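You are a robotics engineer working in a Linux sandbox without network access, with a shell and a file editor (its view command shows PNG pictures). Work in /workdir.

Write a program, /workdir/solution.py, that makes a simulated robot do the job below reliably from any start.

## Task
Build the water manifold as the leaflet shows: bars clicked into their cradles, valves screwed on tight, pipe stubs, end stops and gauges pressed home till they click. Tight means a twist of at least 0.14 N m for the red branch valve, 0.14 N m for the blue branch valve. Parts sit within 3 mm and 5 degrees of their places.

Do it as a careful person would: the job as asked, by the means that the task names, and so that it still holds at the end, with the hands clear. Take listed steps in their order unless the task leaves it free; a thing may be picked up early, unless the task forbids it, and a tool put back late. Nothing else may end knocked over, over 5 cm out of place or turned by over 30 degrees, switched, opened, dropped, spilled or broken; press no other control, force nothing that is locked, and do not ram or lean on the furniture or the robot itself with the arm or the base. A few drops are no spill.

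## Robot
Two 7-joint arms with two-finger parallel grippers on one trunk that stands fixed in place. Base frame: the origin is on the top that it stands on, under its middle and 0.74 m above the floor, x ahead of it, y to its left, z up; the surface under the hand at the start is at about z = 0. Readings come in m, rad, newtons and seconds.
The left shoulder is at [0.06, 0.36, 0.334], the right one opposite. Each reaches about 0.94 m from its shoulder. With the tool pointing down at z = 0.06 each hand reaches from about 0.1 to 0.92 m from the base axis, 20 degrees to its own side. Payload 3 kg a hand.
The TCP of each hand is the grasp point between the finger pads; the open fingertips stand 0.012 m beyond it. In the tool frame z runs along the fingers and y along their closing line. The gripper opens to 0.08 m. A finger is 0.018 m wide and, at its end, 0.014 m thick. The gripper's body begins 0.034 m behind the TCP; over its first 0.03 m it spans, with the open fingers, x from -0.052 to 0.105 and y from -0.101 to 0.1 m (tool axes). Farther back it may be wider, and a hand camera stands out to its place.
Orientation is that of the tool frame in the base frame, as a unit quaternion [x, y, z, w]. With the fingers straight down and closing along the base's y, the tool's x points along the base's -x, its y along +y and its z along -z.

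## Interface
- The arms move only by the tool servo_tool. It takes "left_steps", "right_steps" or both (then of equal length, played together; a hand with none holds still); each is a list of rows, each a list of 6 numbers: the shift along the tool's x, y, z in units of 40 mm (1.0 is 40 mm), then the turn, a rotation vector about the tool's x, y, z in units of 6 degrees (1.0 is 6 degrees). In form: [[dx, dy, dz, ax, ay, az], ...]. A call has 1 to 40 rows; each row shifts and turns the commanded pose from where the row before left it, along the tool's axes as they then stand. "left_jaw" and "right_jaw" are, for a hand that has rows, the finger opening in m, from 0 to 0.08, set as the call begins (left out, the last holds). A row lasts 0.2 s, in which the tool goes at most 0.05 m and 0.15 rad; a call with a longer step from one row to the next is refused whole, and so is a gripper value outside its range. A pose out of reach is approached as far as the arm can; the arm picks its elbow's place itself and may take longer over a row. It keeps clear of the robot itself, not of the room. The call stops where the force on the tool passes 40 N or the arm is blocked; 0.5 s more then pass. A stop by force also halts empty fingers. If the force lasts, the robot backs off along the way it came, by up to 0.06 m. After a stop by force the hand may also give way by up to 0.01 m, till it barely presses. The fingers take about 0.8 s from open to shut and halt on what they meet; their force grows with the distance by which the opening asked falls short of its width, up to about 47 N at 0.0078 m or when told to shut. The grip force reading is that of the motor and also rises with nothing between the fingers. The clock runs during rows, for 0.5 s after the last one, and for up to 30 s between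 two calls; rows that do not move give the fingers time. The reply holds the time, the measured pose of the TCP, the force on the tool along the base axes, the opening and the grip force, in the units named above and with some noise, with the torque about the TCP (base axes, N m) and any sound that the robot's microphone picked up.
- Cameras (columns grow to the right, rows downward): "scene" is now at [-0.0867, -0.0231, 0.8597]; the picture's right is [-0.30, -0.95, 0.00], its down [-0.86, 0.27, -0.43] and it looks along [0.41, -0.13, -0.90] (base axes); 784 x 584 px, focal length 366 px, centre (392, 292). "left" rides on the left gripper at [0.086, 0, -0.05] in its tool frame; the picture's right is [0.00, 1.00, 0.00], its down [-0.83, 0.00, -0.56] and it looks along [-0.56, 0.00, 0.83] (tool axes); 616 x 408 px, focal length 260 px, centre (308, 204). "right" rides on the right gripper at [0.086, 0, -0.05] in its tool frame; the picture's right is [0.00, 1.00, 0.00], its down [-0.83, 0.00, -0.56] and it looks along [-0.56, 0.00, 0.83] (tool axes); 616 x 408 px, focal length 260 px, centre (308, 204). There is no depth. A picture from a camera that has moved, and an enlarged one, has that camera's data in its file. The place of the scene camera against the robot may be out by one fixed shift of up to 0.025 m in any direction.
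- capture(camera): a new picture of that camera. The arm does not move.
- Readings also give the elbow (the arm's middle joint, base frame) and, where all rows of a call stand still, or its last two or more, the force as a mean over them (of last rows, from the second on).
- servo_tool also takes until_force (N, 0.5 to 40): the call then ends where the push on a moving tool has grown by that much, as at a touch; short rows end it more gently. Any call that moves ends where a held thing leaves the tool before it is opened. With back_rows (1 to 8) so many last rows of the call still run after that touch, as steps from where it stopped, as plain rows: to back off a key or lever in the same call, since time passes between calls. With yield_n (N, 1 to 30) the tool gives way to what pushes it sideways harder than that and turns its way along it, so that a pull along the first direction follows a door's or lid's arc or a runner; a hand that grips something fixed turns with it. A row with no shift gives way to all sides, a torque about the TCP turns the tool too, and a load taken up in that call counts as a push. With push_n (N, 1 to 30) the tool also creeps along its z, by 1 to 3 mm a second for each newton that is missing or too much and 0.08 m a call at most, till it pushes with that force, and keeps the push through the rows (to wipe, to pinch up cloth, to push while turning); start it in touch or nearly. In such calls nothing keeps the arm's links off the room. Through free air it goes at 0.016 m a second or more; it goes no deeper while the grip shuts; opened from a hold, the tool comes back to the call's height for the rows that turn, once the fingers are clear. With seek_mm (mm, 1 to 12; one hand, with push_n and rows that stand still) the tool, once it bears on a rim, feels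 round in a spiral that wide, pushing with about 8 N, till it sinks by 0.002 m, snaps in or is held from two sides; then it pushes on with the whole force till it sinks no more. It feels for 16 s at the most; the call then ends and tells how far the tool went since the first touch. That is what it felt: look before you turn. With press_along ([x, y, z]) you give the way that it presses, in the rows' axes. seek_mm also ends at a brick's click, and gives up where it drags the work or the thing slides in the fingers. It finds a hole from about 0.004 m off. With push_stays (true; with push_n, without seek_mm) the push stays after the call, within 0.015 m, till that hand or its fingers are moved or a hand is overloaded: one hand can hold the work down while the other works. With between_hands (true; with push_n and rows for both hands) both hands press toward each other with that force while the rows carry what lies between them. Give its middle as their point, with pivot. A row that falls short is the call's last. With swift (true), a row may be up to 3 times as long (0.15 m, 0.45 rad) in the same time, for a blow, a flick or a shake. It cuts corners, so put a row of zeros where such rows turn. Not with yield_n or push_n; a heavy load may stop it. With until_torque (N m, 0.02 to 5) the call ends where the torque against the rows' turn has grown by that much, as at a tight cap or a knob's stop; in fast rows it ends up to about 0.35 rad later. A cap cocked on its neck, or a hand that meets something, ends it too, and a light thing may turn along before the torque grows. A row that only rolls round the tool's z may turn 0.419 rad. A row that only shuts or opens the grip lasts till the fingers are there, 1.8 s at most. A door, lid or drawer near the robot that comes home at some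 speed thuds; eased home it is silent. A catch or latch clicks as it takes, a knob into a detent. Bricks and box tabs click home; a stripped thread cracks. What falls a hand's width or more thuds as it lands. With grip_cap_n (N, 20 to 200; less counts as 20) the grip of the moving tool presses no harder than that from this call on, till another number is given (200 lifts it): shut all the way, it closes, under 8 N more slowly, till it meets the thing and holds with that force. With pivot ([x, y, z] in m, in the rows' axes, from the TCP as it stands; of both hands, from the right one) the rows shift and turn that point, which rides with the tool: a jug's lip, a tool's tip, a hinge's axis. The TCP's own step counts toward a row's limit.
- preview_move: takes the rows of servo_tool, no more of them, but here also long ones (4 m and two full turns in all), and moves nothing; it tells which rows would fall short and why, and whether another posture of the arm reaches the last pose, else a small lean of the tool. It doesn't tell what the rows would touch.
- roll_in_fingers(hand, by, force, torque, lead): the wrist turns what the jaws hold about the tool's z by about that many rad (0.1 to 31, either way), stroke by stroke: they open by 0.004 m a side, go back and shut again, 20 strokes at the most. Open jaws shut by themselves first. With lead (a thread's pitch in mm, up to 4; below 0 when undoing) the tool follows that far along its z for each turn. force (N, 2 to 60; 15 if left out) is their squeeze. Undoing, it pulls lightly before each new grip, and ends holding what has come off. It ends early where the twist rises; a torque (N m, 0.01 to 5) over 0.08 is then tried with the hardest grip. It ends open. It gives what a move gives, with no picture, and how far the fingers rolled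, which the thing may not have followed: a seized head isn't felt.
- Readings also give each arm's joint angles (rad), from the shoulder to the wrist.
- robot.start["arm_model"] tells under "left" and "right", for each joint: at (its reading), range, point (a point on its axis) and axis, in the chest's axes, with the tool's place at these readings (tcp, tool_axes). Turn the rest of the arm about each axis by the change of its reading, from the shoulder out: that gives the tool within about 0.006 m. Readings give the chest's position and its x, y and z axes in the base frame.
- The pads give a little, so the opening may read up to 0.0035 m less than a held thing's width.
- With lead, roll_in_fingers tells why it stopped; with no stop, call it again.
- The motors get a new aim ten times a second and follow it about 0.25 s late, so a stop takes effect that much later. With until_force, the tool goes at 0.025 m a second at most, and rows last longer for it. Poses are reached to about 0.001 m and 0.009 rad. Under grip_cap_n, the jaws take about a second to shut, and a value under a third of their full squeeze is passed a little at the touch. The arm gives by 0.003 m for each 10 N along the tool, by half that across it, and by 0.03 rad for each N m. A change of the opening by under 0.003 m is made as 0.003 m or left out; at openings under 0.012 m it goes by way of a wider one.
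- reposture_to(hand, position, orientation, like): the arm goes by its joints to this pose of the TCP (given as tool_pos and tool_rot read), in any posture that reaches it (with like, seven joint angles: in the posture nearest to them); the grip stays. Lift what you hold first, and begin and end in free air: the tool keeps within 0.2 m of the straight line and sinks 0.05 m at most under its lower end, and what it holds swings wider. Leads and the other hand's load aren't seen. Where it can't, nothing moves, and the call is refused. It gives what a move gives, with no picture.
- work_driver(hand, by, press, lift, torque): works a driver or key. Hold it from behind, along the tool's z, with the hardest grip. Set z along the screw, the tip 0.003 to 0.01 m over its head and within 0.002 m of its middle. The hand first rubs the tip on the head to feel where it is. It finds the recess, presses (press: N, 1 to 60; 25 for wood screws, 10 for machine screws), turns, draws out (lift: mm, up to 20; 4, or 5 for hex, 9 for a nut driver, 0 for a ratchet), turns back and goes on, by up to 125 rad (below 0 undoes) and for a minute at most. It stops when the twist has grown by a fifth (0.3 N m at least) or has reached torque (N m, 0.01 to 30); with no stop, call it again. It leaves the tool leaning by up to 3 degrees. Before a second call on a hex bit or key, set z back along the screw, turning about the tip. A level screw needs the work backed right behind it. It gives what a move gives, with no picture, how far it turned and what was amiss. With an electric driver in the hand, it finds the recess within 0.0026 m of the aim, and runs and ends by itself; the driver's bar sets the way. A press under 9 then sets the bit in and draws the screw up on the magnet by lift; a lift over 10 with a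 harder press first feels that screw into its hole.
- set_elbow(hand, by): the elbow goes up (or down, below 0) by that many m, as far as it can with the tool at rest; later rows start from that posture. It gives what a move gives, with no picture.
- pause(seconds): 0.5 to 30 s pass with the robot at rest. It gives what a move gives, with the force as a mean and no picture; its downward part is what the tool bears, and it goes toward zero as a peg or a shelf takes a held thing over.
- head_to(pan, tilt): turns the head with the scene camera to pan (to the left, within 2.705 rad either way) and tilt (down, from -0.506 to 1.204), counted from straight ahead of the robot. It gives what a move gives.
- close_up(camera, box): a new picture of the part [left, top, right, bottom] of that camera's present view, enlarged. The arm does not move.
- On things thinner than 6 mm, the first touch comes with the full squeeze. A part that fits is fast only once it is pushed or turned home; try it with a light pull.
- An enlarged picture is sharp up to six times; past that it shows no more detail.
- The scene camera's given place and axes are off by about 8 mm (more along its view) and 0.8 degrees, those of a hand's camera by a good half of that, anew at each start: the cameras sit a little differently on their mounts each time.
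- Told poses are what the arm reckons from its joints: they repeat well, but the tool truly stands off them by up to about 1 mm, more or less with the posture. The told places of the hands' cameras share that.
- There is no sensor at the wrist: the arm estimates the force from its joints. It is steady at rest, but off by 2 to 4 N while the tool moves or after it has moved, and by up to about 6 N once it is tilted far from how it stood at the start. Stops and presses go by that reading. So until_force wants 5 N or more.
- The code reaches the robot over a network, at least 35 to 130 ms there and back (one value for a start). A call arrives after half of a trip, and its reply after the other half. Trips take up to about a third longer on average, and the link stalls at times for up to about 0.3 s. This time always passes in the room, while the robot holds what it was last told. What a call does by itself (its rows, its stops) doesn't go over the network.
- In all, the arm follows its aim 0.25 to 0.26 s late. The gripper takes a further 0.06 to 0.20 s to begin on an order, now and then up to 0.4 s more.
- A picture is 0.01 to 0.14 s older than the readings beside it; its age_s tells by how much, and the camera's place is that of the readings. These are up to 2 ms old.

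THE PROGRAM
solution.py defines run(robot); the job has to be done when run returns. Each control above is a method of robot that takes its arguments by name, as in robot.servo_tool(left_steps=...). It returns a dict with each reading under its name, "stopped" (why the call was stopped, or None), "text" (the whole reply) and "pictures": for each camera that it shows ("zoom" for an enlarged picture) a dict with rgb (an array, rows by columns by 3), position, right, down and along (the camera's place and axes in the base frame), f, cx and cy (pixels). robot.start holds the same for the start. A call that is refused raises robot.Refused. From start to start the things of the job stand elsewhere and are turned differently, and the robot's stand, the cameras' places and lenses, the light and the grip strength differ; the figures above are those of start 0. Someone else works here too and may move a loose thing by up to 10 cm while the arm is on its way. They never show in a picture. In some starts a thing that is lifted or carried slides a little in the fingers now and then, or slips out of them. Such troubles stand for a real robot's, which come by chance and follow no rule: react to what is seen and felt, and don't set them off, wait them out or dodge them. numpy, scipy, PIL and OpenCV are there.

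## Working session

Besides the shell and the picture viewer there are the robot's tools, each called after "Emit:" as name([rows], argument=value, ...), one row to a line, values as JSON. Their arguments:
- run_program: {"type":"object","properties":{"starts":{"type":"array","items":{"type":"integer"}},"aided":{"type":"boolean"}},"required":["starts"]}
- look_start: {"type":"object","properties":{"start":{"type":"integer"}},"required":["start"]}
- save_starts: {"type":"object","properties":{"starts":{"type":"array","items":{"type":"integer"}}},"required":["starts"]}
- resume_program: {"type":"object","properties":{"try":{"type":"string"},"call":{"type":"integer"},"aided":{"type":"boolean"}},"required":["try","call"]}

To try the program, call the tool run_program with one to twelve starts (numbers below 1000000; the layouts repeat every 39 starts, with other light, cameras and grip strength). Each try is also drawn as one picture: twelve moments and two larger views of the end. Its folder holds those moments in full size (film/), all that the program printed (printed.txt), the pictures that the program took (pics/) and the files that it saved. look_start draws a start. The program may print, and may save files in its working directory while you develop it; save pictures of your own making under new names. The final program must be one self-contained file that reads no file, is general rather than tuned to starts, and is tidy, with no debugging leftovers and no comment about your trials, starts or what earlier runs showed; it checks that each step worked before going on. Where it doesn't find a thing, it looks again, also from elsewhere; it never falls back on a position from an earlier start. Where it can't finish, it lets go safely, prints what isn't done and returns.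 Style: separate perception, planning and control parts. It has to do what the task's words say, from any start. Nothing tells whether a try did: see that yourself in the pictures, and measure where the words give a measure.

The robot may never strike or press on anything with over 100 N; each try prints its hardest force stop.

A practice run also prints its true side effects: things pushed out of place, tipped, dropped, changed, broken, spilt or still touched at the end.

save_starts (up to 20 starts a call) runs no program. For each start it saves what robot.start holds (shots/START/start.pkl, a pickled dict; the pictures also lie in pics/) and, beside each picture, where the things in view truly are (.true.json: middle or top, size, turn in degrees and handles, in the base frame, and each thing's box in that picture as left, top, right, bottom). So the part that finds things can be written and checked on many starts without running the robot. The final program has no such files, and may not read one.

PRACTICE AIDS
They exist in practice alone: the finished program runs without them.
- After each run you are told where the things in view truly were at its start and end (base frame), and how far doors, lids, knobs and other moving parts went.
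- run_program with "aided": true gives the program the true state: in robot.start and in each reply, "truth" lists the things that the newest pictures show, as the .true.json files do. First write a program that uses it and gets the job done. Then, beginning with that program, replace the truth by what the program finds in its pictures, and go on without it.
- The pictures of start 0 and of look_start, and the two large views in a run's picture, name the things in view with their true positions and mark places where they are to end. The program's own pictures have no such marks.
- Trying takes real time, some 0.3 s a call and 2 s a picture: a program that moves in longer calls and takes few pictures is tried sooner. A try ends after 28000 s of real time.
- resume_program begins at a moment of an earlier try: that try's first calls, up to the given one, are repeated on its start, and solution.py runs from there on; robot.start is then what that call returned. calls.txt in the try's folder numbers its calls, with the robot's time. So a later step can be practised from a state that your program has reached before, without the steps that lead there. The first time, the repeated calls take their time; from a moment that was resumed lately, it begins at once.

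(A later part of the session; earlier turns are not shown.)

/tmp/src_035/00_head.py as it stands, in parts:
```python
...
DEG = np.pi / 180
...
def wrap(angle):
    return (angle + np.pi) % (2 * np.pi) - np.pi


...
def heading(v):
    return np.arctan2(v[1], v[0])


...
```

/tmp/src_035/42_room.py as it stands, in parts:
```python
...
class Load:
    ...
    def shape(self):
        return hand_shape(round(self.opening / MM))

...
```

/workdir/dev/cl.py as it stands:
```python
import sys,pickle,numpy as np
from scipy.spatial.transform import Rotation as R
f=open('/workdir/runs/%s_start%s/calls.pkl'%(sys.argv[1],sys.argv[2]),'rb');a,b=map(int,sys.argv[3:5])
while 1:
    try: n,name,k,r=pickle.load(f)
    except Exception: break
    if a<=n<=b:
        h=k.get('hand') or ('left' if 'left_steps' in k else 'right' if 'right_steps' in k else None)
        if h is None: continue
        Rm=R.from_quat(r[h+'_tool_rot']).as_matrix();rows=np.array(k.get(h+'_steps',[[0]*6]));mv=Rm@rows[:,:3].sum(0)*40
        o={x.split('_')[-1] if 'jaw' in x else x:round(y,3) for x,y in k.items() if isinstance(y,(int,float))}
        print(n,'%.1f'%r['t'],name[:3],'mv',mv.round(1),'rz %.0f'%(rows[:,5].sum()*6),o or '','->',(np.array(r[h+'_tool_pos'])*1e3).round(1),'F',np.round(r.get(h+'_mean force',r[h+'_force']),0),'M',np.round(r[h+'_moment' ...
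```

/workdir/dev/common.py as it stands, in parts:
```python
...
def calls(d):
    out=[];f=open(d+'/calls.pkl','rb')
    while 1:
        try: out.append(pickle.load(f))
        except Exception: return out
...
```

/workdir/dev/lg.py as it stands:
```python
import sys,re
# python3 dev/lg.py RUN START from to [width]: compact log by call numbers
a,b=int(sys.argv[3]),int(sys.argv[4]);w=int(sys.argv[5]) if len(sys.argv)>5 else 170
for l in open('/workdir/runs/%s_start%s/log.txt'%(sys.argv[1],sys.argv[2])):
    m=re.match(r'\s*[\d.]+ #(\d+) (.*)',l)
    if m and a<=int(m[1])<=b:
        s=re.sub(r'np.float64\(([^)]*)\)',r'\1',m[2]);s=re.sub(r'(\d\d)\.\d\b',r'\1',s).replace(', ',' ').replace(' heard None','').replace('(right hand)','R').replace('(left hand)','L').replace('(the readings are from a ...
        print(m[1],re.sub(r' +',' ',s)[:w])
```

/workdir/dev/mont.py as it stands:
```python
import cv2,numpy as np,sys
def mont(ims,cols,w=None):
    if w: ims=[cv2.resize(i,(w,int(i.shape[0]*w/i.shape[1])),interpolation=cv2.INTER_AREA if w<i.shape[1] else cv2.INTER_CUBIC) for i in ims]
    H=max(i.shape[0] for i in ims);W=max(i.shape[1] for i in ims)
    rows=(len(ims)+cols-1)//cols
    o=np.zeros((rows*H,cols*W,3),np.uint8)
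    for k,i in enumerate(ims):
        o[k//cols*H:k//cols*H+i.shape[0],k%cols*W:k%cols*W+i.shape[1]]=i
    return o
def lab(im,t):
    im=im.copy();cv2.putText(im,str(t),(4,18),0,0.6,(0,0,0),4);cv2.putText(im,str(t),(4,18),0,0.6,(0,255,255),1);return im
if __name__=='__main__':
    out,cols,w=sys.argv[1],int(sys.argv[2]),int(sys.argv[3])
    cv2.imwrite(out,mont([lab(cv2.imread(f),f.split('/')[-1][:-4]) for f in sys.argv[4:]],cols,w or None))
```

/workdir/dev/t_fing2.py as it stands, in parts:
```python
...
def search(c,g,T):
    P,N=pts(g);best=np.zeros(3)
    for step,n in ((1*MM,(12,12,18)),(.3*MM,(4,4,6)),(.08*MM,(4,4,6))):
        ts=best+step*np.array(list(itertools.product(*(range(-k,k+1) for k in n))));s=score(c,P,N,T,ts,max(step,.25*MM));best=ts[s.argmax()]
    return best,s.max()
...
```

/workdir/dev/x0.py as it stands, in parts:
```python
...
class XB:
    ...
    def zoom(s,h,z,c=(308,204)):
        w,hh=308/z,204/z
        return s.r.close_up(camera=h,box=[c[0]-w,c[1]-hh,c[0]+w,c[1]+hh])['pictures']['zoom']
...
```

```bash
cd /workdir && cat > dev/t_yaw.py <<'E'
import sys,re,glob
for d in sorted(glob.glob('/workdir/runs/%s_start*'%sys.argv[1])):
    L=open(d+'/log.txt').read().split('\n');out=[];cur=None
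    for l in L:
        if 'PLAN' in l and 'valve' in l and ' mount ' in l:
            cur=dict(lean=re.search(r'lean (\[.*?\])',l)[1],h=[],seek=0,v=[],pop=0,n=l.split()[1]);out.append(cur)
        elif 'PLAN' in l: cur=None
        elif cur is not None:
            if ' hold ' in l: cur['h'].append(float(l.rsplit(',',1)[1].strip(' ]')))
            if 'SEEK' in l: cur['seek']+=1
            if 'pop' in l: cur['pop']+=1
            if ' on: ' in l: cur['F']=l.split(' F ')[1]
            if re.search(r'#\d+\s+valve ',l): cur['v'].append(float(l.rsplit(',',1)[1].strip(' ]')))
            if 'screwed' in l: cur['t']=l.split('screwed')[1].split()[1]
    for c in out:
        if len(sys.argv)<3 or len(c['v'])>2 or c['v'] and abs(c['v'][0])>2: print(d.split('start')[1],c['n'],c['lean'],c['h'],'seek'*c['seek'],'POP'*c['pop'],c.get('F'),'yaws',c['v'],c.get('t'))
    print('   all first',[c['v'][0] for c in out if c['v']])
E
python3 dev/t_yaw.py 035 x
```

```text
16 #1607 [0.0, 0.0] [-3.3, 0.0]   [-0.6, 3.7, 6.7] yaws [-2.4, -2.3] 3.0
   all first [1.1, 1.7, 0.1, -2.4, -0.0]
21 #755 [15.0, 15.0] [-2.1, -0.1]   [-4.0, 1.5, 12.5] yaws [-2.8, -2.3] 3.17
   all first [1.9, 1.5, -0.4, -2.8, 1.3, -0.2]
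26 #462 [0.0, 0.0] [-0.8, 1.4]   [-6.6, 0.2, 12.9] yaws [10.0, -1.0, -0.5] 3.11
26 #1183 [0.0, 0.2] [5.5, 0.4]   [-2.5, 5.0, 10.9] yaws [6.4, -0.8, -8.7] 3.17
26 #1396 [0.0, 0.0] [8.4, 0.5]   [-3.2, 4.1, 8.6] yaws [-2.5, -1.1] 3.0
   all first [0.0, 10.0, -0.5, 6.4, -2.5]
3 #492 [0.0, 0.0] [0.7, 0.3]   [-4.8, 0.2, 13.1] yaws [4.2, 0.2, -13.4] 3.06
3 #1244 [0.0, 0.0] [2.2, 0.2]   [0.4, 3.5, 7.4] yaws [2.1, 2.4] 3.17
   all first [0.7, 4.2, -1.6, -0.4, -0.9, 2.1]
30 #344 [0.0, 0.0] [-8.9, 2.3] seek POP [0.1, 1.6, 6.8] yaws [9.4, -0.6, -3.0] 3.17
30 #552 [0.0, 0.0] [0.6, 0.6]   [-2.8, 3.2, 8.0] yaws [2.3, 2.8] 3.17
30 #719 [0.0, 0.0] [1.0, 1.6] seek  [0.4, -0.3, 5.3] yaws [13.3, -0.5, -8.1] 3.06
30 #1223 [0.0, 1.4] [3.2, 4.7] seek  [1.4, 0.1, 7.8] yaws [5.8, -0.2, -9.3] 3.17
30 #1442 [0.0, 0.0] [8.5, 2.6]   [-0.1, 3.4, 8.2] yaws [-8.5, -0.6, -14.2] 3.06
   all first [9.4, 2.3, 13.3, 5.8, -8.5]
31 #1365 [0.0, 0.0] [-1.8, -0.1]   [-1.2, 1.8, 8.0] yaws [-2.7, -3.3] 3.17
   all first [-0.2, -0.0, -0.5, -2.7]
32 #632 [0.0, 0.0] [-9.8, 0.8]   [-5.6, -6.8, 6.1] yaws [2.9, 2.2] 3.11
   all first [1.3, 1.2, 2.9, 0.1, 1.1, -1.6]
   all first [-1.4, -1.6, -1.2, -0.6, 0.5]
36 #286 [0.0, 0.0] [1.5, 0.2]   [-0.5, -0.7, 6.9] yaws [6.0, 0.1, -2.6] 3.0
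36 #494 [0.0, 0.0] [-2.2, 0.2]   [-1.2, 1.5, 7.0] yaws [2.4, 1.8] 3.0
36 #809 [0.0, 0.0] [-1.3, -1.2]   [-3.0, 5.7, 11.8] yaws [-3.2, 7.2, -1.0, -7.6] 3.11
36 #1226 [15.0, 15.0] [-2.3, 1.3]   [-0.3, -1.3, 9.4] yaws [-7.5, -1.1, -2.2] 3.17
   all first [6.0, 2.4, 1.2, -3.2, -1.9, -7.5]
37 #328 [0.0, 0.0] [0.2, 0.1]   [-0.6, 0.9, 7.5] yaws [-4.5, 0.5, -0.3] 3.06
37 #1024 [0.0, 0.0] [-6.2, 1.7]   [-4.2, 3.0, 11.4] yaws [6.6, -0.2, -2.3] 3.06
   all first [-4.5, -0.6, 1.4, 1.6, 6.6, -0.9]
38 #266 [0.0, 0.0] [0.6, -0.3]   [-0.1, 3.0, 6.4] yaws [2.6, 1.7] 3.0
38 #633 [0.0, 0.0] [-1.3, 0.5]  POP [-4.4, -4.4, 14.4] yaws [3.9, -5.1, -28.6, 21.3, 20.9] 3.11
38 #857 [15.0, 15.0] [2.0, -0.3]   [-3.5, -0.1, 9.2] yaws [2.5, 2.6] 3.17
38 #1022 [0.0, 0.0] [0.7, -0.5] seek  [0.9, 0.2, 7.0] yaws [5.5, 0.6, -1.6] 3.17
   all first [2.6, -0.3, 3.9, 2.5, 5.5, -0.3]
6 #412 [0.0, 0.0] [-0.1, 2.1]   [-6.9, 0.2, 10.6] yaws [2.6, 2.8] 3.17
6 #884 [0.0, 0.0] [-10.7, 1.1] seek  [1.6, 2.3, 8.7] yaws [11.4, 0.5, 1.3] 3.0
6 #1198 [0.0, 0.0] [3.1, 1.0]   [-2.1, 4.5, 12.1] yaws [2.3, 2.8] 3.17
   all first [2.6, 0.6, 11.4, 0.2, 2.3, -0.1]
```

```bash
cd /workdir && cat > dev/t_rs.py <<'E'
from common import *
for d in sorted(glob.glob('/workdir/runs/%s_start*'%sys.argv[1])):
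    C=calls(d)
    for i,(n,name,k,r) in enumerate(C):
        if k.get('grip_cap_n')==28 and C[i+4][2].get('grip_cap_n')==200 and i+4<len(C):
            h='left' if 'left_steps' in k else 'right'
            z=[C[j][3][h+'_tool_pos'][2]*1e3 for j in range(i-1,i+4)]
            if z[2]-z[1]<1.5: continue
            F=[np.round(C[j][3].get(h+'_mean force',C[j][3][h+'_force']),0).astype(int).tolist() for j in range(i-1,i+4)]
            R=[Rotation.from_quat(C[j][3][h+'_tool_rot']).as_matrix() for j in range(i-1,i+4)]
            print(d.split('start')[1],n,'dz',np.round(np.array(z[1:])-z[0],1),'F',F,'w',[round(C[j][3][h+'_gripper_width']*1e3,1) for j in range(i,i+4)],'yaw',np.round([wrap(heading(x[:,0])-heading(R[0][:,0]))/DEG for x in R[1:]],1))
E
python3 dev/t_rs.py 035
```

```text
26 512 dz [0.  4.5 4.2 0.4] F [[0, 2, -1], [0, 2, -1], [0, 1, -2], [1, -1, -2], [1, -1, -1]] w [24.6, 24.6, 24.6, 24.6] yaw [  0.    0.  -10.1 -10. ]
26 1237 dz [0.  4.5 4.6 0. ] F [[0, 0, 0], [0, 0, 0], [0, 1, -2], [0, 0, -2], [0, 0, 1]] w [24.6, 24.6, 24.6, 24.6] yaw [ 0.   0.  -7.  -6.9]
3 544 dz [-0.1  4.2  4.5 -0.1] F [[1, 0, 0], [0, 1, 1], [0, 0, -2], [1, 1, -1], [1, 1, 2]] w [24.6, 24.6, 24.6, 24.6] yaw [-0.  -0.  -3.9 -3.9]
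30 415 dz [0.  4.7 4.4 0.3] F [[1, 0, 2], [1, 0, 2], [1, 0, -1], [1, 1, -1], [2, 1, 1]] w [24.6, 24.6, 24.6, 24.6] yaw [-0.  -0.  -9.4 -9.4]
30 763 dz [0.  4.9 5.  0.1] F [[1, 1, 1], [1, 1, 1], [-1, 2, -3], [0, 2, -4], [0, 2, 2]] w [24.6, 24.6, 24.6, 24.6] yaw [  0.    0.  -13.4 -13.3]
30 1275 dz [ 0.   4.1  4.2 -0.1] F [[1, -1, 0], [1, -1, 0], [1, -1, -3], [2, -1, -3], [1, -1, 0]] w [24.6, 24.6, 24.6, 24.6] yaw [ 0.   0.  -5.8 -5.7]
30 1489 dz [0.1 4.  4.7 0.1] F [[2, -1, 1], [2, -1, 1], [2, 0, -3], [1, -1, -1], [1, 0, 2]] w [24.6, 24.6, 24.6, 24.6] yaw [0.1 0.1 8.7 8.7]
36 339 dz [0.  4.7 5.  0. ] F [[-2, 1, 0], [-2, 0, 0], [-2, 1, -3], [-1, 1, 0], [-1, 3, 2]] w [24.6, 24.6, 24.6, 24.6] yaw [ 0.   0.  -5.8 -5.8]
36 863 dz [0.1 4.8 4.8 0.6] F [[0, -1, 0], [0, -1, -1], [-1, 0, -2], [0, 2, -1], [0, 2, 1]] w [23.8, 22.9, 22.9, 22.9] yaw [ 0.  -0.   3.1  3.1]
36 880 dz [0.  4.4 4.5 0.2] F [[0, 2, -1], [0, 2, -1], [0, 0, -3], [0, 2, -2], [-1, 1, 0]] w [23.8, 23.8, 23.8, 23.8] yaw [ 0.   0.  -7.3 -7.2]
37 379 dz [0.1 4.8 5.1 0.2] F [[-2, 1, 2], [-2, 1, 2], [-2, 1, 0], [-3, 1, 0], [-3, 0, 0]] w [24.7, 24.7, 24.7, 24.7] yaw [-0.1 -0.1  4.5  4.5]
37 1073 dz [0.  4.4 4.2 0. ] F [[0, 1, 1], [0, 1, 2], [1, 1, 0], [-1, 2, 0], [0, 2, 1]] w [24.7, 24.7, 24.7, 24.7] yaw [ 0.   0.  -6.2 -6.3]
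38 679 dz [0.1 3.  3.3 1.7] F [[-1, 0, 1], [-1, 0, 1], [0, -2, -5], [0, -3, -5], [-2, -2, 5]] w [23.8, 23.0, 23.0, 23.0] yaw [ 0.1  0.1 -3.9 -3.9]
38 696 dz [0.  2.4 2.4 0.5] F [[0, 0, 3], [-1, 1, 3], [0, 0, -6], [-2, -1, -5], [-2, -1, 3]] w [23.8, 23.0, 23.0, 23.0] yaw [-0.5 -0.7  4.6  4.6]
38 713 dz [-0.1  2.1  4.6  0. ] F [[-1, 1, 0], [-1, 0, 0], [-2, -2, -8], [-1, 0, -2], [-1, 0, 2]] w [24.6, 24.6, 24.6, 24.6] yaw [-0.  -0.1 28.3 28.1]
38 1066 dz [-0.1  5.2  5.3  0. ] F [[-1, 1, 1], [-1, 1, 1], [0, 2, -1], [-1, 1, 0], [-1, 1, 2]] w [24.6, 24.6, 24.6, 24.6] yaw [-0.2 -0.2 -5.6 -5.6]
6 932 dz [0.  4.6 5.7 0.7] F [[2, 0, -2], [3, -1, -2], [1, 1, -2], [0, 1, -2], [3, 2, -1]] w [24.7, 24.7, 24.7, 24.7] yaw [  0.   -0.  -10.9 -10.9]
```

```bash
cd /workdir && cat > dev/t_vh.py <<'E'
from common import *
ims=[]
for s,n in ((26,462),(36,1226),(36,286),(30,1442),(37,1024),(26,1183)):
    d='runs/035_start%d'%s
    fs=[f for f in sorted(glob.glob(d+'/o*_hold.jpg')) if int(f.split('/o')[-1][:4])>n][:2]
    im=cv2.imread(fs[-1]);h,w=im.shape[:2];ims.append(lab(im[:,w//6:5*w//6].copy(),'%d %d'%(s,n)))
cv2.imwrite('v/a.png',np.vstack([np.hstack(ims[:3]),np.hstack(ims[3:])]))
E
python3 dev/t_vh.py; python3 dev/lg.py 035 26 462 500 | cut -c1-140;  python3 dev/cl.py 035 26 478 495 | cut -c1-150
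```

```text
462 PLAN blue valve 1s right mount blue valve [176 -769 29] w 24 lean [0.0 0.0] to [313 -199 105] cost 4.3
467  approach ([-0.7 0.2 0.0] [0.0 0.0 2.1])
472  took w 0.0234 38
479  hold 0.82 [0.1 -0.2 -0.2] [0.0 -0.0 -0.8]
479  aim part-nominal [-0.8 0.1 0.0] tool [312 -199 104]
483  hold 0.83 [-0.1 -0.0 0.1] [0.0 -0.0 1.4]
483  aim part-nominal [-1.2 -0.3 0.0] tool [311 -199 104]
490  on: aside 0.0 side 1.0 above 6.3 F [-6.6 0.2 12]
490  press True F [-7.0 0.0 13] zero [-0.0 1.0 1.0]
491  release at home+ [-0.6 -0.2 6.3] [0.1 -0.2 0.1]
493  turning ('left' [-220 90] 2.4)
493 SCREW blue valve [313 -199 48]
480 664.1 ser mv [ -0.9  -0.  -12.3] rz 1 {'until_force': 12} -> [ 312.1 -199.3  134.7] F [-1.  1.  0.] M [-0.11 -0.18  0.19] w23.4  
484 667.7 ser mv [ -0.2  -0.4 -12.9] rz -1 {'until_force': 12} -> [ 311.7 -200.1  121.8] F [-0.  1.  0.] M [-0.16 -0.1   0.1 ] w23.4  
485 668.8 ser mv [0. 0. 0.] rz 0  -> [ 311.7 -200.1  121.9] F [-0.  1.  0.] M [-0.15 -0.1   0.09] w23.4  
486 670.2 ser mv [-0.  0. -2.] rz 0  -> [ 311.7 -200.2  120. ] F [-0.  1.  1.] M [-0.1  -0.07  0.11] w23.4  
487 671.7 ser mv [-0.  0. -3.] rz 0  -> [ 312.1 -200.4  117.1] F [-0.  1. -1.] M [-0.1  -0.09  0.16] w23.4  
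488 673.3 ser mv [-0.  0. -3.] rz 0  -> [ 312.1 -200.7  113.6] F [-0.  1.  0.] M [-0.07 -0.04  0.1 ] w23.0  
489 674.8 ser mv [-0.  0. -3.] rz 0  -> [ 311.3 -200.   111.2] F [-1.  3. -1.] M [-0.14 -0.04  0.16] w23.0  
490 676.4 ser mv [-0.  0. -3.] rz 0  -> [ 311.4 -200.   111.1] F [-7.  1. 14.] M [-0.06  0.05  0.15] w23.0  
491 677.7 ser mv [-0.8  0.   2.1] rz 0  -> [ 311.3 -200.   111.1] F [-2. -0.  6.] M [-0.06 -0.1   0.19] w23.0  
492 679.5 ser mv [0. 0. 0.] rz 0 {'jaw': 0.038} -> [ 311.2 -200.   111.1] F [-0. -0.  1.] M [-0.01 -0.17  0.19] w37.8  
493 680.9 ser mv [ 0.1 -0.1 42. ] rz 0  -> [ 311.3 -200.   152.2] F [0. 0. 0.] M [-0.06 -0.07  0.14] w37.8  
494 684.6 rep mv [0. 0. 0.] rz 0  -> [ 395.6 -352.2  314.2] F [0. 1. 0.] M [-0.03 -0.1   0.14] w37.8  
495 687.4 rep mv [0. 0. 0.] rz 0  -> [ 238.4 -584.9  463.6] F [1. 2. 0.] M [-0.13 -0.04  0.18] w37.8  
```

View /workdir/v/a.png

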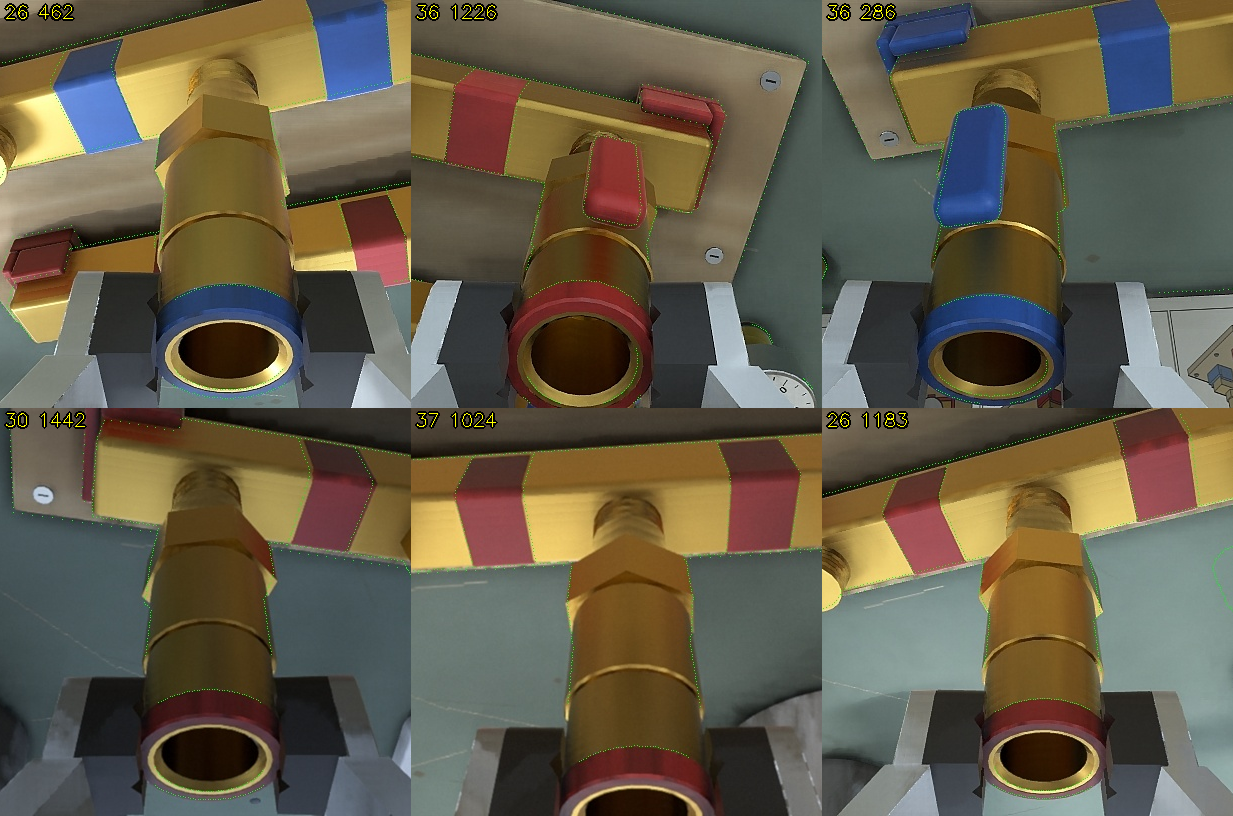

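```bash
cd /workdir && grep -n "close_up\|capture" runs/035_start38/calls.txt | awk -F: '$1>660 && $1<730' | cut -c1-80 | head -20; ls runs/035_start38/pics | sed -n '1,4p;200,204p'; cat dev/mont.py
```

```text
670:670 901.1 s capture
671:671 901.2 s close_up
674:674 904.5 s capture
675:675 904.5 s close_up
687:687 921.7 s capture
688:688 921.8 s close_up
691:691 925.1 s capture
692:692 925.1 s close_up
704:704 941.3 s capture
705:705 941.3 s close_up
708:708 944.6 s capture
709:709 944.6 s close_up
721:721 961.1 s capture
722:722 961.1 s close_up
725:725 964.5 s capture
726:726 964.5 s close_up
000_left.json
000_left.png
000_right.json
000_right.png
1413_left.png
1414_zoom.json
1414_zoom.png
1420_left.json
1420_left.png
import cv2,numpy as np,sys
def mont(ims,cols,w=None):
    if w: ims=[cv2.resize(i,(w,int(i.shape[0]*w/i.shape[1])),interpolation=cv2.INTER_AREA if w<i.shape[1] else cv2.INTER_CUBIC) for i in ims]
    H=max(i.shape[0] for i in ims);W=max(i.shape[1] for i in ims)
    rows=(len(ims)+cols-1)//cols
    o=np.zeros((rows*H,cols*W,3),np.uint8)
    for k,i in enumerate(ims):
        o[k//cols*H:k//cols*H+i.shape[0],k%cols*W:k%cols*W+i.shape[1]]=i
    return o
def lab(im,t):
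    im=im.copy();cv2.putText(im,str(t),(4,18),0,0.6,(0,0,0),4);cv2.putText(im,str(t),(4,18),0,0.6,(0,255,255),1);return im
if __name__=='__main__':
    out,cols,w=sys.argv[1],int(sys.argv[2]),int(sys.argv[3])
    cv2.imwrite(out,mont([lab(cv2.imread(f),f.split('/')[-1][:-4]) for f in sys.argv[4:]],cols,w or None))
```

```bash
cd /workdir && P=runs/035_start38/pics; python3 dev/mont.py v/a.png 4 400 $P/671_zoom.png $P/688_zoom.png $P/705_zoom.png $P/722_zoom.png $P/675_zoom.png $P/692_zoom.png $P/709_zoom.png $P/726_zoom.png
```

```text
[ WARN:0@0.010] global loadsave.cpp:275 findDecoder imread_('runs/035_start38/pics/671_zoom.png'): can't open/read file: check file path/integrity
Traceback (most recent call last):
  File "/workdir/dev/mont.py", line 14, in <module>
    cv2.imwrite(out,mont([lab(cv2.imread(f),f.split('/')[-1][:-4]) for f in sys.argv[4:]],cols,w or None))
                          ~~~^^^^^^^^^^^^^^^^^^^^^^^^^^^^^^^^^^^^^
  File "/workdir/dev/mont.py", line 11, in lab
    im=im.copy();cv2.putText(im,str(t),(4,18),0,0.6,(0,0,0),4);cv2.putText(im,str(t),(4,18),0,0.6,(0,255,255),1);return im
       ^^^^^^^
AttributeError: 'NoneType' object has no attribute 'copy'
```

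View /workdir/v/a.png

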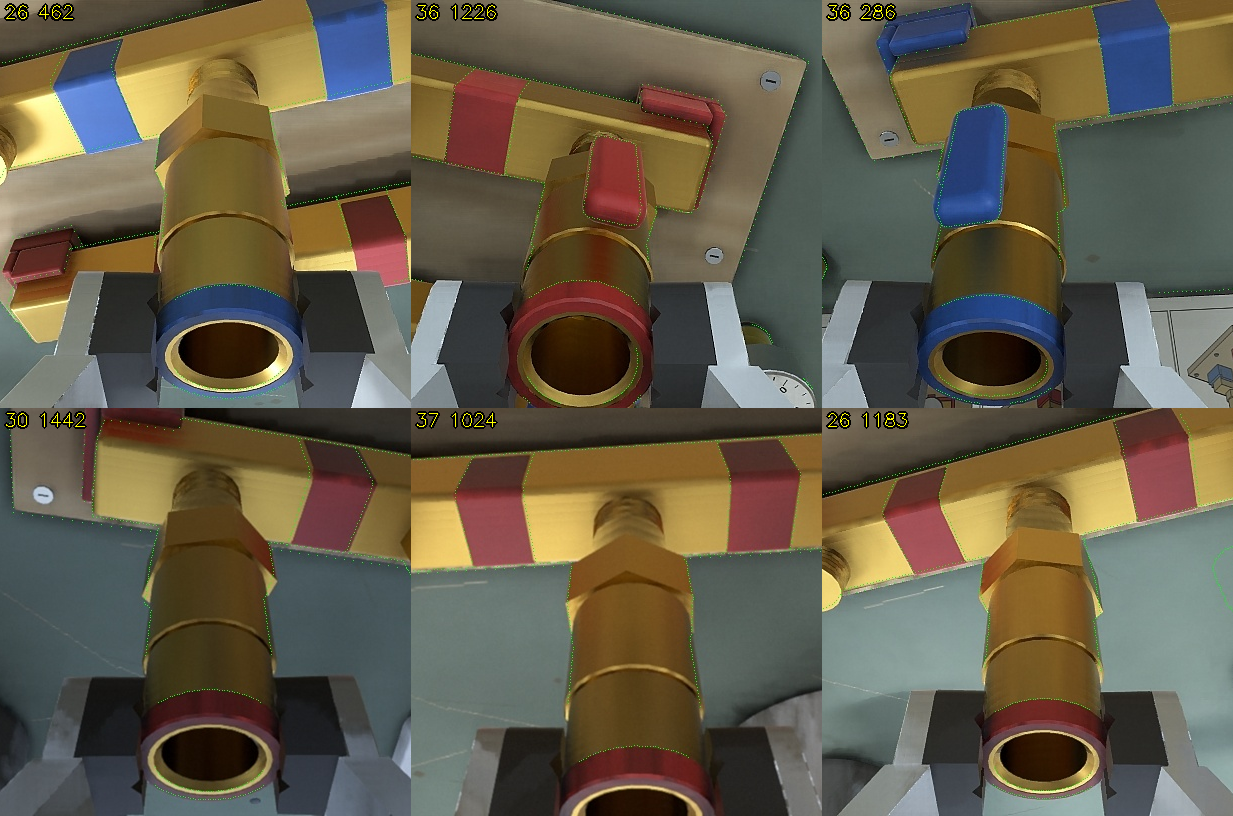

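```bash
cd /workdir && P=runs/035_start38/pics; ls $P | grep zoom.png | sort -n | awk -F_ '$1>640 && $1<760' | tr '\n' ' '
```

```text
651_zoom.png 675_zoom.png 699_zoom.png 704_zoom.png 721_zoom.png 725_zoom.png 738_zoom.png 742_zoom.png 756_zoom.png 
```

```bash
cd /workdir && P=runs/035_start38/pics; ls $P | grep zoom.png | sort -n | awk -F_ '$1>750 && $1<860' | tr '\n' ' '; python3 - <<'E'
import sys;sys.path.insert(0,'dev')
from common import *
d='runs/035_start38'
fs=sorted(glob.glob(d+'/pics/*zoom.png'),key=lambda f:int(f.split('/')[-1].split('_')[0]))
fs=[f for f in fs if 695<int(f.split('/')[-1].split('_')[0])<765]
ims=[lab(cv2.imread(f),f.split('/')[-1][:4]) for f in fs[:8]]
cv2.imwrite('v/a.png',mont(ims[::2]+ims[1::2],4,400))
E
```

```text
756_zoom.png 760_zoom.png 773_zoom.png 777_zoom.png 
```

View /workdir/v/a.png

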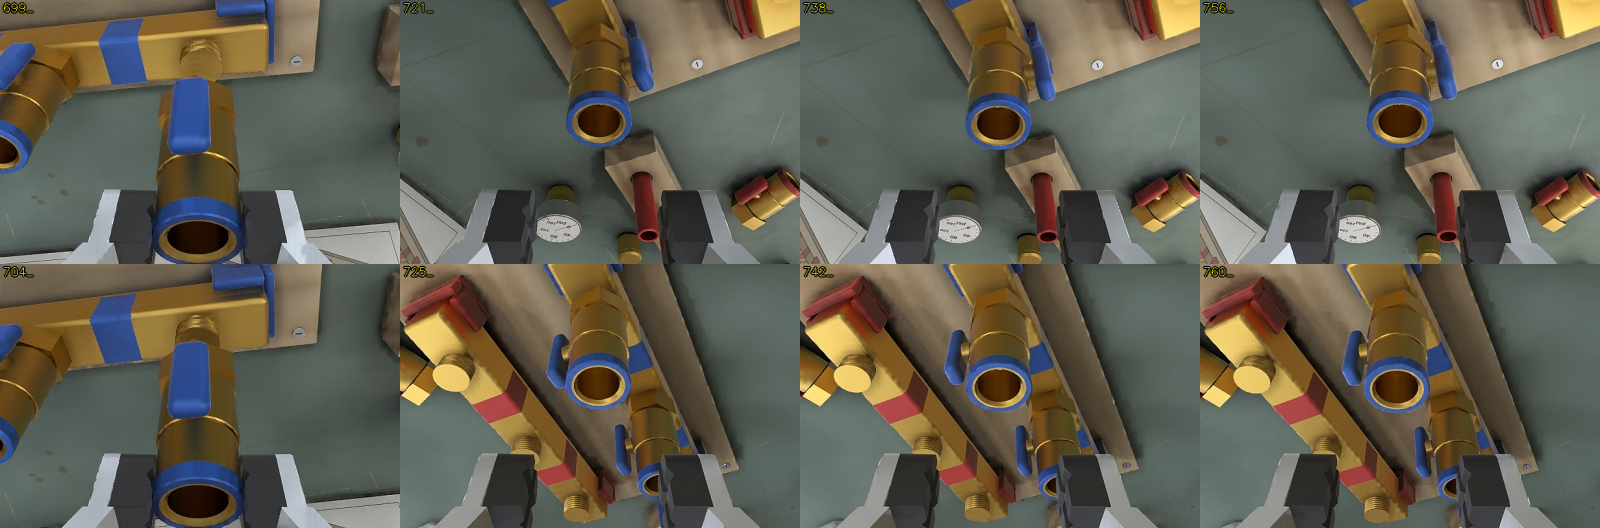

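```bash
cd /workdir && n=$(grep -n "NOT SEATED" runs/035_start6/log.txt | head -1 | cut -d: -f1); sed -n "$((n-14)),$((n+32))p" runs/035_start6/log.txt | cut -c8-170 | sed 's/np.float64//g'; grep -c . runs/035_start6/log.txt; grep "PLAN end\|SETBACK" runs/035_start6/log.txt | cut -c8-150 | sed -n '1,30p'
```

```text
#204   release at home+ [-253.8, 250.4, -20.1] [0.0, -0.1, -12.8]
#208 PLAN red bar 3s left mount red bar [117.5, 60.0, 20.0] w 28.0 lean [0.0, 0.0] to [267.5, -110.2, 38.0] cost 9.2
#212   update new [('red bar', [117.4, 60.2, 20.0], (1.0))] gone [('red bar', [117.5, 60.2, 20.0])]
#212   approach None
#212 PLAN red bar 4s left mount red bar [117.4, 60.2, 20.0] w 28.0 lean [0.0, 0.0] to [267.5, -110.2, 38.0] cost 9.1
#216   approach ([0.0, -0.3, -0.0], [0.0, 0.0, 0.1])
#224   hold 0.89 [0.4, 0.1, -0.1] [-0.0, 0.1, -0.2]
#224   took w 0.0279 50.9
#226 REFUSED reposture_to it found no way there; nothing moved
#233   hold 0.83 [0.2, 0.2, 0.1] [-0.0, 0.1, -0.2]
#233   aim part-nominal [-0.1, 0.9, 0.0] tool [267.8, -109.0, 38.3]
#237   hold 0.82 [0.1, 0.2, 0.1] [-0.0, 0.1, -0.2]
#237   aim part-nominal [0.5, 1.3, -0.0] tool [268.7, -108.6, 38.4]
#243   on: aside 0.0 side 1.0 above 11.5 F [-5.2, -0.3, 7.1]
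#243   NOT SEATED 11.5
#247   hold 0.76 [0.0, -0.2, -0.6] [-0.0, -0.9, 0.1]
#247   aim part-nominal [0.1, 0.5, -0.0] tool [268.1, -109.3, 37.7]
#251   hold 0.74 [-0.0, -0.1, -0.0] [0.0, -0.0, 0.1]
#251   aim part-nominal [0.2, -0.0, 0.0] tool [268.1, -109.9, 37.7]
#257   on: aside -2.5 side -1.0 above 10.8 F [-5.9, 5.9, 7.2]
#257   NOT SEATED 10.8
#261   hold 0.71 [0.0, -0.1, 0.0] [-0.0, -0.0, 0.0]
#261   aim part-nominal [0.2, 0.1, -0.0] tool [268.1, -109.7, 37.7]
#265   hold 0.74 [-0.0, 0.0, 0.0] [-0.0, 0.0, -0.0]
#265   aim part-nominal [0.3, 0.9, 0.0] tool [268.1, -109.0, 37.7]
#272     servo e tool passed its limit at 40 N (the readings are from after the stop) heard None pos [267.7, -106.3, 47.0] F [-1.8, 0.1, -4.2] w 0.0279
#274   on: aside 2.5 side 1.0 above 8.7 F [-4.0, 4.2, 14.7]
#274   NOT SEATED 8.7
#278   hold 0.73 [-0.2, 0.0, -0.2] [-0.0, -2.3, -0.0]
#278   aim part-nominal [0.2, 1.4, 0.0] tool [268.1, -108.7, 37.6]
#282   hold 0.71 [0.0, -0.1, 0.0] [-0.0, -0.0, 0.1]
#282   aim part-nominal [0.1, -0.2, -0.0] tool [267.9, -110.2, 37.6]
#291   on: aside -5.0 side -1.0 above 4.9 F [-0.6, 1.7, 6.4]
#291   NOT SEATED 4.9
#295   hold 0.72 [0.5, 0.1, 0.3] [-0.1, 3.7, -0.1]
#295   aim part-nominal [0.5, 0.3, -0.0] tool [268.5, -109.3, 37.9]
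#299   hold 0.74 [-0.1, 0.1, 0.1] [-0.1, -0.2, -0.1]
#299   aim part-nominal [0.6, 0.9, 0.0] tool [268.4, -108.7, 38.0]
#306   on: aside 5.0 side -1.0 above 8.6 F [-2.8, 0.4, 7.2]
#306   NOT SEATED 8.6
#307 SETBACK left the red bar does not go in w 0.0279
#316   hold 0.71 [-0.3, -0.0, -0.1] [0.0, -2.7, 0.0]
#318     servo stopped in row 4 (left hand): touch heard None pos [109.5, 99.2, 18.9] F [-0.9, -0.5, -5.8] w 0.0279
#318   release at home+ [-158.9, 207.9, -19.1] [0.0, 2.9, -12.6]
#322 LOOK_OVER [117.6, 60.1, 20.0]
#337 PLAN red bar 4s right mount red bar [118.8, 59.3, 20.0] w 28.0 lean [0.0, 0.0] to [267.5, -110.2, 38.0] cost 8.0
#344   approach ([-0.4, 0.1, 0.0], [0.0, 0.0, 0.1])
780
#196 SETBACK left the left arm has no free way w 0.0279
#307 SETBACK left the red bar does not go in w 0.0279
#618 SETBACK left the left arm was stopped: stopped (left hand): the held thing left the tool; the commanded pose is now the measured one w 0.0
#1851 PLAN end stop 2s right mount end stop [485.6, -310.0, 12.5] w 24.8 lean [0.0, 0.0] to [362.2, -150.1, 154.5] cost 3.1
#1866 SETBACK right the right arm was stopped: stopped (right hand): the held thing left the tool; the commanded pose is now the measured one w
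#1874 PLAN end stop 2s right mount end stop [477.6, 47.5, 12.5] w 24.8 lean [0.0, 0.0] to [362.2, -150.1, 154.5] cost 2.5
#1881 PLAN end stop 1s right mount end stop [527.9, -316.3, 12.5] w 24.8 lean [15.0, 15.0] to [362.2, -150.1, 154.5] cost 6.9
#1939 SETBACK right the end stop does not go in w 0.0237
#1963 PLAN end stop 1s right mount end stop [530.4, -316.6, 12.5] w 24.8 lean [15.0, 15.0] to [362.2, -150.1, 154.5] cost 7.4
#2023 SETBACK right the end stop does not go in w 0.025
#2035 PLAN end stop 1s right mount end stop [536.6, 51.4, 12.5] w 24.8 lean [0.0, 0.0] to [362.2, -150.1, 154.5] cost 2.5
#2081 PLAN end stop 1s right mount end stop [479.9, 215.1, 12.5] w 24.8 lean [0.0, 0.0] to [362.1, -70.1, 154.5] cost 2.5
#2127 PLAN end stop 1s right mount end stop [547.9, -386.9, 12.5] w 24.8 lean [15.0, 15.0] to [267.7, -230.2, 154.5] cost 7.6
#2137 SETBACK right the end stop slipped out of the fingers w 0.0
#2146 PLAN end stop 1s right mount end stop [548.0, -351.5, 12.5] w 24.8 lean [15.0, 15.0] to [267.7, -230.2, 154.5] cost 8.2
#2204 SETBACK right the end stop does not go in w 0.0244
#2229 PLAN end stop 1s right mount end stop [550.2, -348.4, 12.5] w 24.8 lean [15.0, 15.0] to [267.7, -230.2, 154.5] cost 9.6
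#2287 SETBACK right the end stop does not go in w 0.0231
#2312 PLAN end stop 1s right mount end stop [550.7, -347.5, 12.5] w 24.8 lean [15.0, 15.0] to [267.7, -230.2, 154.5] cost 10.3
#2369 SETBACK right the end stop does not go in w 0.0231
#2392 PLAN end stop 1s right mount end stop [551.8, -345.1, 12.5] w 24.8 lean [30.0, 30.0] to [267.7, -230.2, 154.5] cost 11.7
#2456 SETBACK right the end stop does not go in w 0.0231
#2481 PLAN end stop 1s right mount end stop [549.9, -348.8, 12.5] w 24.8 lean [15.0, 15.0] to [267.7, -230.2, 154.5] cost 11.0
#2541 SETBACK right the end stop does not go in w 0.0231
#2569 PLAN end stop 1s right mount end stop [550.4, -347.8, 12.5] w 24.8 lean [15.0, 15.0] to [267.7, -230.2, 154.5] cost 12.1
#2580 SETBACK right the end stop slipped out of the fingers w 0.0
#2589 PLAN end stop 1s right mount end stop [561.0, -372.3, 12.5] w 24.8 lean [15.0, 15.0] to [267.7, -230.2, 154.5] cost 9.4
#2596 PLAN end stop 1s right mount end stop [548.1, -413.2, 12.5] w 24.8 lean [15.0, 15.0] to [267.7, -230.2, 154.5] cost 8.2
#2626 PLAN end stop 4s right carry end stop [561.3, -372.5, 12.4] w 24.8 lean [45.0, 45.0] to [322.1, -727.0, 17.0] cost 8.4
#2649 PLAN end stop 1s right mount end stop [320.7, -726.8, 12.4] w 24.8 lean [48.0, 42.0] to [268.8, -145.9, 158.5] cost 10.4
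```

```bash
cd /workdir && python3 dev/lg.py 035 6 1851 1965 150 | head -48; D=runs/035_start6; python3 dev/mont.py v/a.png 4 400 $(ls $D/o*_hold.jpg | awk -F/o '{n=substr($2,1,4)+0; if (n>1881 && n<1900 || n>1963&&n<1985 || n>2035&&n<2056|| n>2146&&n<2166 || n>2392&&n<2412|| n>2626&&n<2675) print}' | head -12)
```

```text
1851 PLAN end stop 2s right mount end stop [485 -310 12] w 24 lean [0.0 0.0] to [362 -150 154] cost 3.1
1859  approach ([0.7 -0.0 0.0] [0.0 0.0 0.0])
1864  took w 0.0241 51
1866  repos stopped R: the held thing left the tool heard thud pos [478 -303 212] F [-0.3 -0.3 -0.7] w 0.0
1866 SETBACK right the right arm was stopped: stopped R: the held thing left the tool; the commanded pose is now the measured one w 0.0
1867 LOOK_OVER [478 -303 212]
1874  update new [('end stop' [527 -316 12] 1.0)] gone []
1874 PLAN end stop 2s right mount end stop [477 47 12] w 24 lean [0.0 0.0] to [362 -150 154] cost 2.5
1881  update new [('end stop' [536 51 12] 1.0)] gone [('end stop' [477 47 12])]
1881  approach None
1881 PLAN end stop 1s right mount end stop [527 -316 12] w 24 lean [15 15] to [362 -150 154] cost 6.9
1888  approach ([-1.2 -0.8 0.3] [0.0 0.0 0.0])
1893  took w 0.0244 50
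1900  hold 0.99 [3.7 -0.4 -0.2] [0.0 -4.6 -0.0]
1900  aim part-nominal [-0.6 0.8 0.0] tool [358 -146 154]
1904  hold 0.98 [0.1 0.0 -0.1] [0.0 0.0 -0.0]
1904  aim part-nominal [-0.1 0.9 0.0] tool [359 -146 154]
1910  SEEK left 19 [-4.5 2.5 19]
1910  on: aside 0.0 side 1.0 above 19 F [-0.8 0.2 7.1]
1910  NOT SEATED 19
1914  hold 0.99 [0.1 -0.0 -0.1] [0.0 -0.0 -0.0]
1914  aim part-nominal [-0.3 0.9 0.0] tool [358 -146 154]
1918  hold 0.99 [0.2 -0.0 -0.1] [0.0 0.0 -0.0]
1918  aim part-nominal [-0.3 0.8 0.0] tool [358 -146 154]
1924  SEEK left 19 [3.2 5.7 19]
1924  on: aside -0.0 side 1.0 above 19 F [-0.6 0.1 7.9]
1924  NOT SEATED 19
1928  hold 0.97 [0.1 -0.1 -0.1] [-0.0 -0.0 0.0]
1928  aim part-nominal [-0.6 0.9 0.0] tool [358 -146 154]
1932  hold 0.97 [0.2 0.1 -0.1] [0.0 -0.0 -0.0]
1932  aim part-nominal [-0.2 1.1 0.0] tool [358 -146 154]
1938  SEEK left 19 [-4.5 2.2 19]
1938  on: aside -0.0 side -1.0 above 19 F [-1.2 -0.4 6.0]
1938  NOT SEATED 19
1939 SETBACK right the end stop does not go in w 0.0237
1947  hold 0.90 [0.2 0.1 -0.0] [0.0 -0.1 -0.0]
1950  release at home+ [175 -170 -136] [24 -0.5 133]
1954 LOOK_OVER [529 -317 12]
1963 PLAN end stop 1s right mount end stop [530 -316 12] w 24 lean [15 15] to [362 -150 154] cost 7.4
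```

View /workdir/v/a.png

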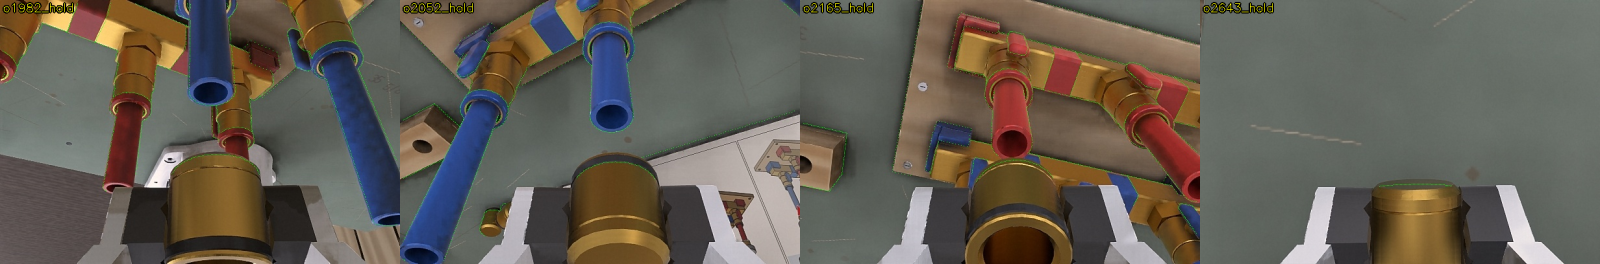

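```bash
cd /workdir && python3 dev/lg.py 035 6 2580 2760 150 | grep -v "aim part\|servo\|on: " | head -40; grep "PLAN end\|SETBACK" runs/035_start6/log.txt | cut -c8-150 | sed -n '31,60p'
```

```text
2580 SETBACK right the end stop slipped out of the fingers w 0.0
2581 LOOK_OVER [549 -349 87]
2589  update new [('end stop' [561 -372 12] 1.0)] gone []
2589 PLAN end stop 1s right mount end stop [561 -372 12] w 24 lean [15 15] to [267 -230 154] cost 9.4
2596  update new [('end stop' [561 -372 12] 0.0)] gone [('end stop' [559 -373 12])]
2596  approach None
2596 PLAN end stop 1s right mount end stop [548 -413 12] w 24 lean [15 15] to [267 -230 154] cost 8.2
2600  approach ([-1.0 0.1 0.3] [0.0 0.0 0.0])
2605  took w 0.0243 50
2613  hold 0.81 [-2.7 -0.1 3.2] [-0.0 2.0 0.0]
2617  hold 0.86 [-1.7 0.2 1.4] [-0.0 2.2 0.0]
2624  SEEK left -3.5 [-1.5 -6.0 -3.5]
2624  press True F [-0.0 -2.0 6.0] zero [0.0 1.0 0.0]
2624  release at home+ [-1.5 -6.0 -3.5] [1.2 4.2 -1.1]
2626 PLAN end stop 4s right carry end stop [561 -372 12] w 24 lean [45 45] to [322 -727 17] cost 8.4
2632  approach ([-0.6 0.0 -0.6] [-0.2 0.0 0.2])
2637  took w 0.0234 51
2643  hold 0.34 [-1.3 -0.2 1.2] [0.1 -3.8 -0.1]
2649 PLAN end stop 1s right mount end stop [320 -726 12] w 24 lean [48 42] to [268 -145 158] cost 10
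2657  update new [('end stop' [319 -725 12] 1.0)] gone [('end stop' [320 -726 12])]
2657  approach None
2657 PLAN end stop 1s right mount end stop [319 -725 12] w 24 lean [0.0 0.0] to [267 -150 154] cost 5.3
2665  update new [('end stop' [320 -726 12] 0.0)] gone [('end stop' [320 -723 12])]
2665  approach None
2665 PLAN end stop 1s right mount end stop [320 -726 12] w 24 lean [48 42] to [268 -145 158] cost 10
2673  update new [('end stop' [319 -726 12] 1.0)] gone [('end stop' [320 -726 12])]
2673  approach None
2673 PLAN end stop 1s right mount end stop [319 -726 12] w 24 lean [0.0 0.0] to [267 -150 154] cost 5.3
2681  approach ([3.3 -1.7 0.0] [0.0 0.0 0.0])
2686 SETBACK right the fingers missed the end stop w 0.038
2687 LOOK_OVER [320 -722 18]
2695  update new [('end stop' [317 -724 12] 1.0)] gone [('end stop' [319 -724 12])]
2695 PLAN end stop 1s right mount end stop [317 -724 12] w 24 lean [0.0 0.0] to [267 -150 154] cost 4.9
2701  update new [('end stop' [318 -724 12] 0.0)] gone [('end stop' [316 -723 12])]
2701  approach None
2701 PLAN end stop 1s right mount end stop [318 -724 12] w 24 lean [48 42] to [268 -145 158] cost 10
2709  update new [('end stop' [317 -723 12] 1.0)] gone [('end stop' [318 -723 12])]
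2709  approach None
2709 PLAN end stop 1s right mount end stop [317 -723 12] w 24 lean [0.0 0.0] to [267 -150 154] cost 5.3
2717  update new [('end stop' [318 -724 12] 0.0)] gone [('end stop' [318 -720 12])]
#2657 PLAN end stop 1s right mount end stop [319.6, -725.6, 12.5] w 24.8 lean [0.0, 0.0] to [267.6, -150.2, 154.5] cost 5.3
#2665 PLAN end stop 1s right mount end stop [320.1, -726.0, 12.4] w 24.8 lean [48.0, 42.0] to [268.8, -145.9, 158.5] cost 10.2
#2673 PLAN end stop 1s right mount end stop [319.4, -726.2, 12.5] w 24.8 lean [0.0, 0.0] to [267.6, -150.2, 154.5] cost 5.3
#2686 SETBACK right the fingers missed the end stop w 0.038
#2695 PLAN end stop 1s right mount end stop [317.0, -724.3, 12.5] w 24.8 lean [0.0, 0.0] to [267.6, -150.2, 154.5] cost 4.9
#2701 PLAN end stop 1s right mount end stop [318.5, -724.1, 12.4] w 24.8 lean [48.0, 42.0] to [268.8, -145.9, 158.5] cost 10.2
#2709 PLAN end stop 1s right mount end stop [317.3, -723.3, 12.5] w 24.8 lean [0.0, 0.0] to [267.6, -150.2, 154.5] cost 5.3
#2717 PLAN end stop 1s right mount end stop [318.2, -724.0, 12.4] w 24.8 lean [48.0, 42.0] to [268.8, -145.9, 158.5] cost 10.1
#2725 PLAN end stop 1s right mount end stop [317.3, -723.4, 12.5] w 24.8 lean [0.0, 0.0] to [267.6, -150.2, 154.5] cost 5.3
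#2733 PLAN end stop 1s right mount end stop [318.3, -723.8, 12.4] w 24.8 lean [48.0, 42.0] to [268.8, -145.9, 158.5] cost 10.2
#2741 PLAN end stop 1s right mount end stop [317.3, -723.5, 12.5] w 24.8 lean [0.0, 0.0] to [267.6, -150.2, 154.5] cost 5.3
#2749 PLAN end stop 1s right mount end stop [318.1, -723.8, 12.4] w 24.8 lean [48.0, 42.0] to [268.8, -145.9, 158.5] cost 10.2
#2757 PLAN end stop 1s right mount end stop [317.1, -723.5, 12.5] w 24.8 lean [0.0, 0.0] to [267.6, -150.2, 154.5] cost 5.3
#2765 PLAN end stop 1s right mount end stop [318.1, -723.9, 12.4] w 24.8 lean [48.0, 42.0] to [268.8, -145.9, 158.5] cost 10.2
#2773 PLAN end stop 1s right mount end stop [317.4, -723.2, 12.5] w 24.8 lean [0.0, 0.0] to [267.6, -150.2, 154.5] cost 5.3
#2781 PLAN end stop 1s right mount end stop [318.0, -724.0, 12.4] w 24.8 lean [48.0, 42.0] to [268.8, -145.9, 158.5] cost 10.2
#2789 PLAN end stop 1s right mount end stop [317.2, -723.3, 12.5] w 24.8 lean [0.0, 0.0] to [267.6, -150.2, 154.5] cost 5.3
#2797 PLAN end stop 1s right mount end stop [318.0, -723.9, 12.4] w 24.8 lean [48.0, 42.0] to [268.8, -145.9, 158.5] cost 10.2
#2805 PLAN end stop 1s right mount end stop [317.1, -723.3, 12.5] w 24.8 lean [0.0, 0.0] to [267.6, -150.2, 154.5] cost 5.3
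#2813 PLAN end stop 1s right mount end stop [318.2, -724.1, 12.4] w 24.8 lean [48.0, 42.0] to [268.8, -145.9, 158.5] cost 10.2
#2821 PLAN end stop 1s right mount end stop [317.4, -723.6, 12.5] w 24.8 lean [0.0, 0.0] to [267.6, -150.2, 154.5] cost 5.3
#2829 PLAN end stop 1s right mount end stop [318.1, -723.8, 12.4] w 24.8 lean [48.0, 42.0] to [268.8, -145.9, 158.5] cost 10.2
#2837 PLAN end stop 1s right mount end stop [317.3, -723.4, 12.5] w 24.8 lean [0.0, 0.0] to [267.6, -150.2, 154.5] cost 5.3
#2845 PLAN end stop 1s right mount end stop [318.0, -724.1, 12.4] w 24.8 lean [48.0, 42.0] to [268.8, -145.9, 158.5] cost 10.2
#2853 PLAN end stop 1s right mount end stop [317.2, -723.4, 12.5] w 24.8 lean [0.0, 0.0] to [267.6, -150.2, 154.5] cost 5.3
#2861 PLAN end stop 1s right mount end stop [318.2, -724.1, 12.4] w 24.8 lean [48.0, 42.0] to [268.8, -145.9, 158.5] cost 10.2
#2869 PLAN end stop 1s right mount end stop [317.2, -723.4, 12.5] w 24.8 lean [0.0, 0.0] to [267.6, -150.2, 154.5] cost 5.3
#2981 PLAN end stop 3s right mount end stop [318.0, -724.1, 12.4] w 24.8 lean [48.0, 42.0] to [272.0, -151.4, 158.5] cost 14.9
#2992 PLAN end stop 1s right mount end stop [317.0, -723.3, 12.5] w 24.8 lean [0.0, 0.0] to [267.6, -150.2, 154.5] cost 5.8
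#3000 PLAN end stop 3s right mount end stop [318.1, -723.9, 12.4] w 24.8 lean [48.0, 42.0] to [272.0, -151.4, 158.5] cost 14.4
```

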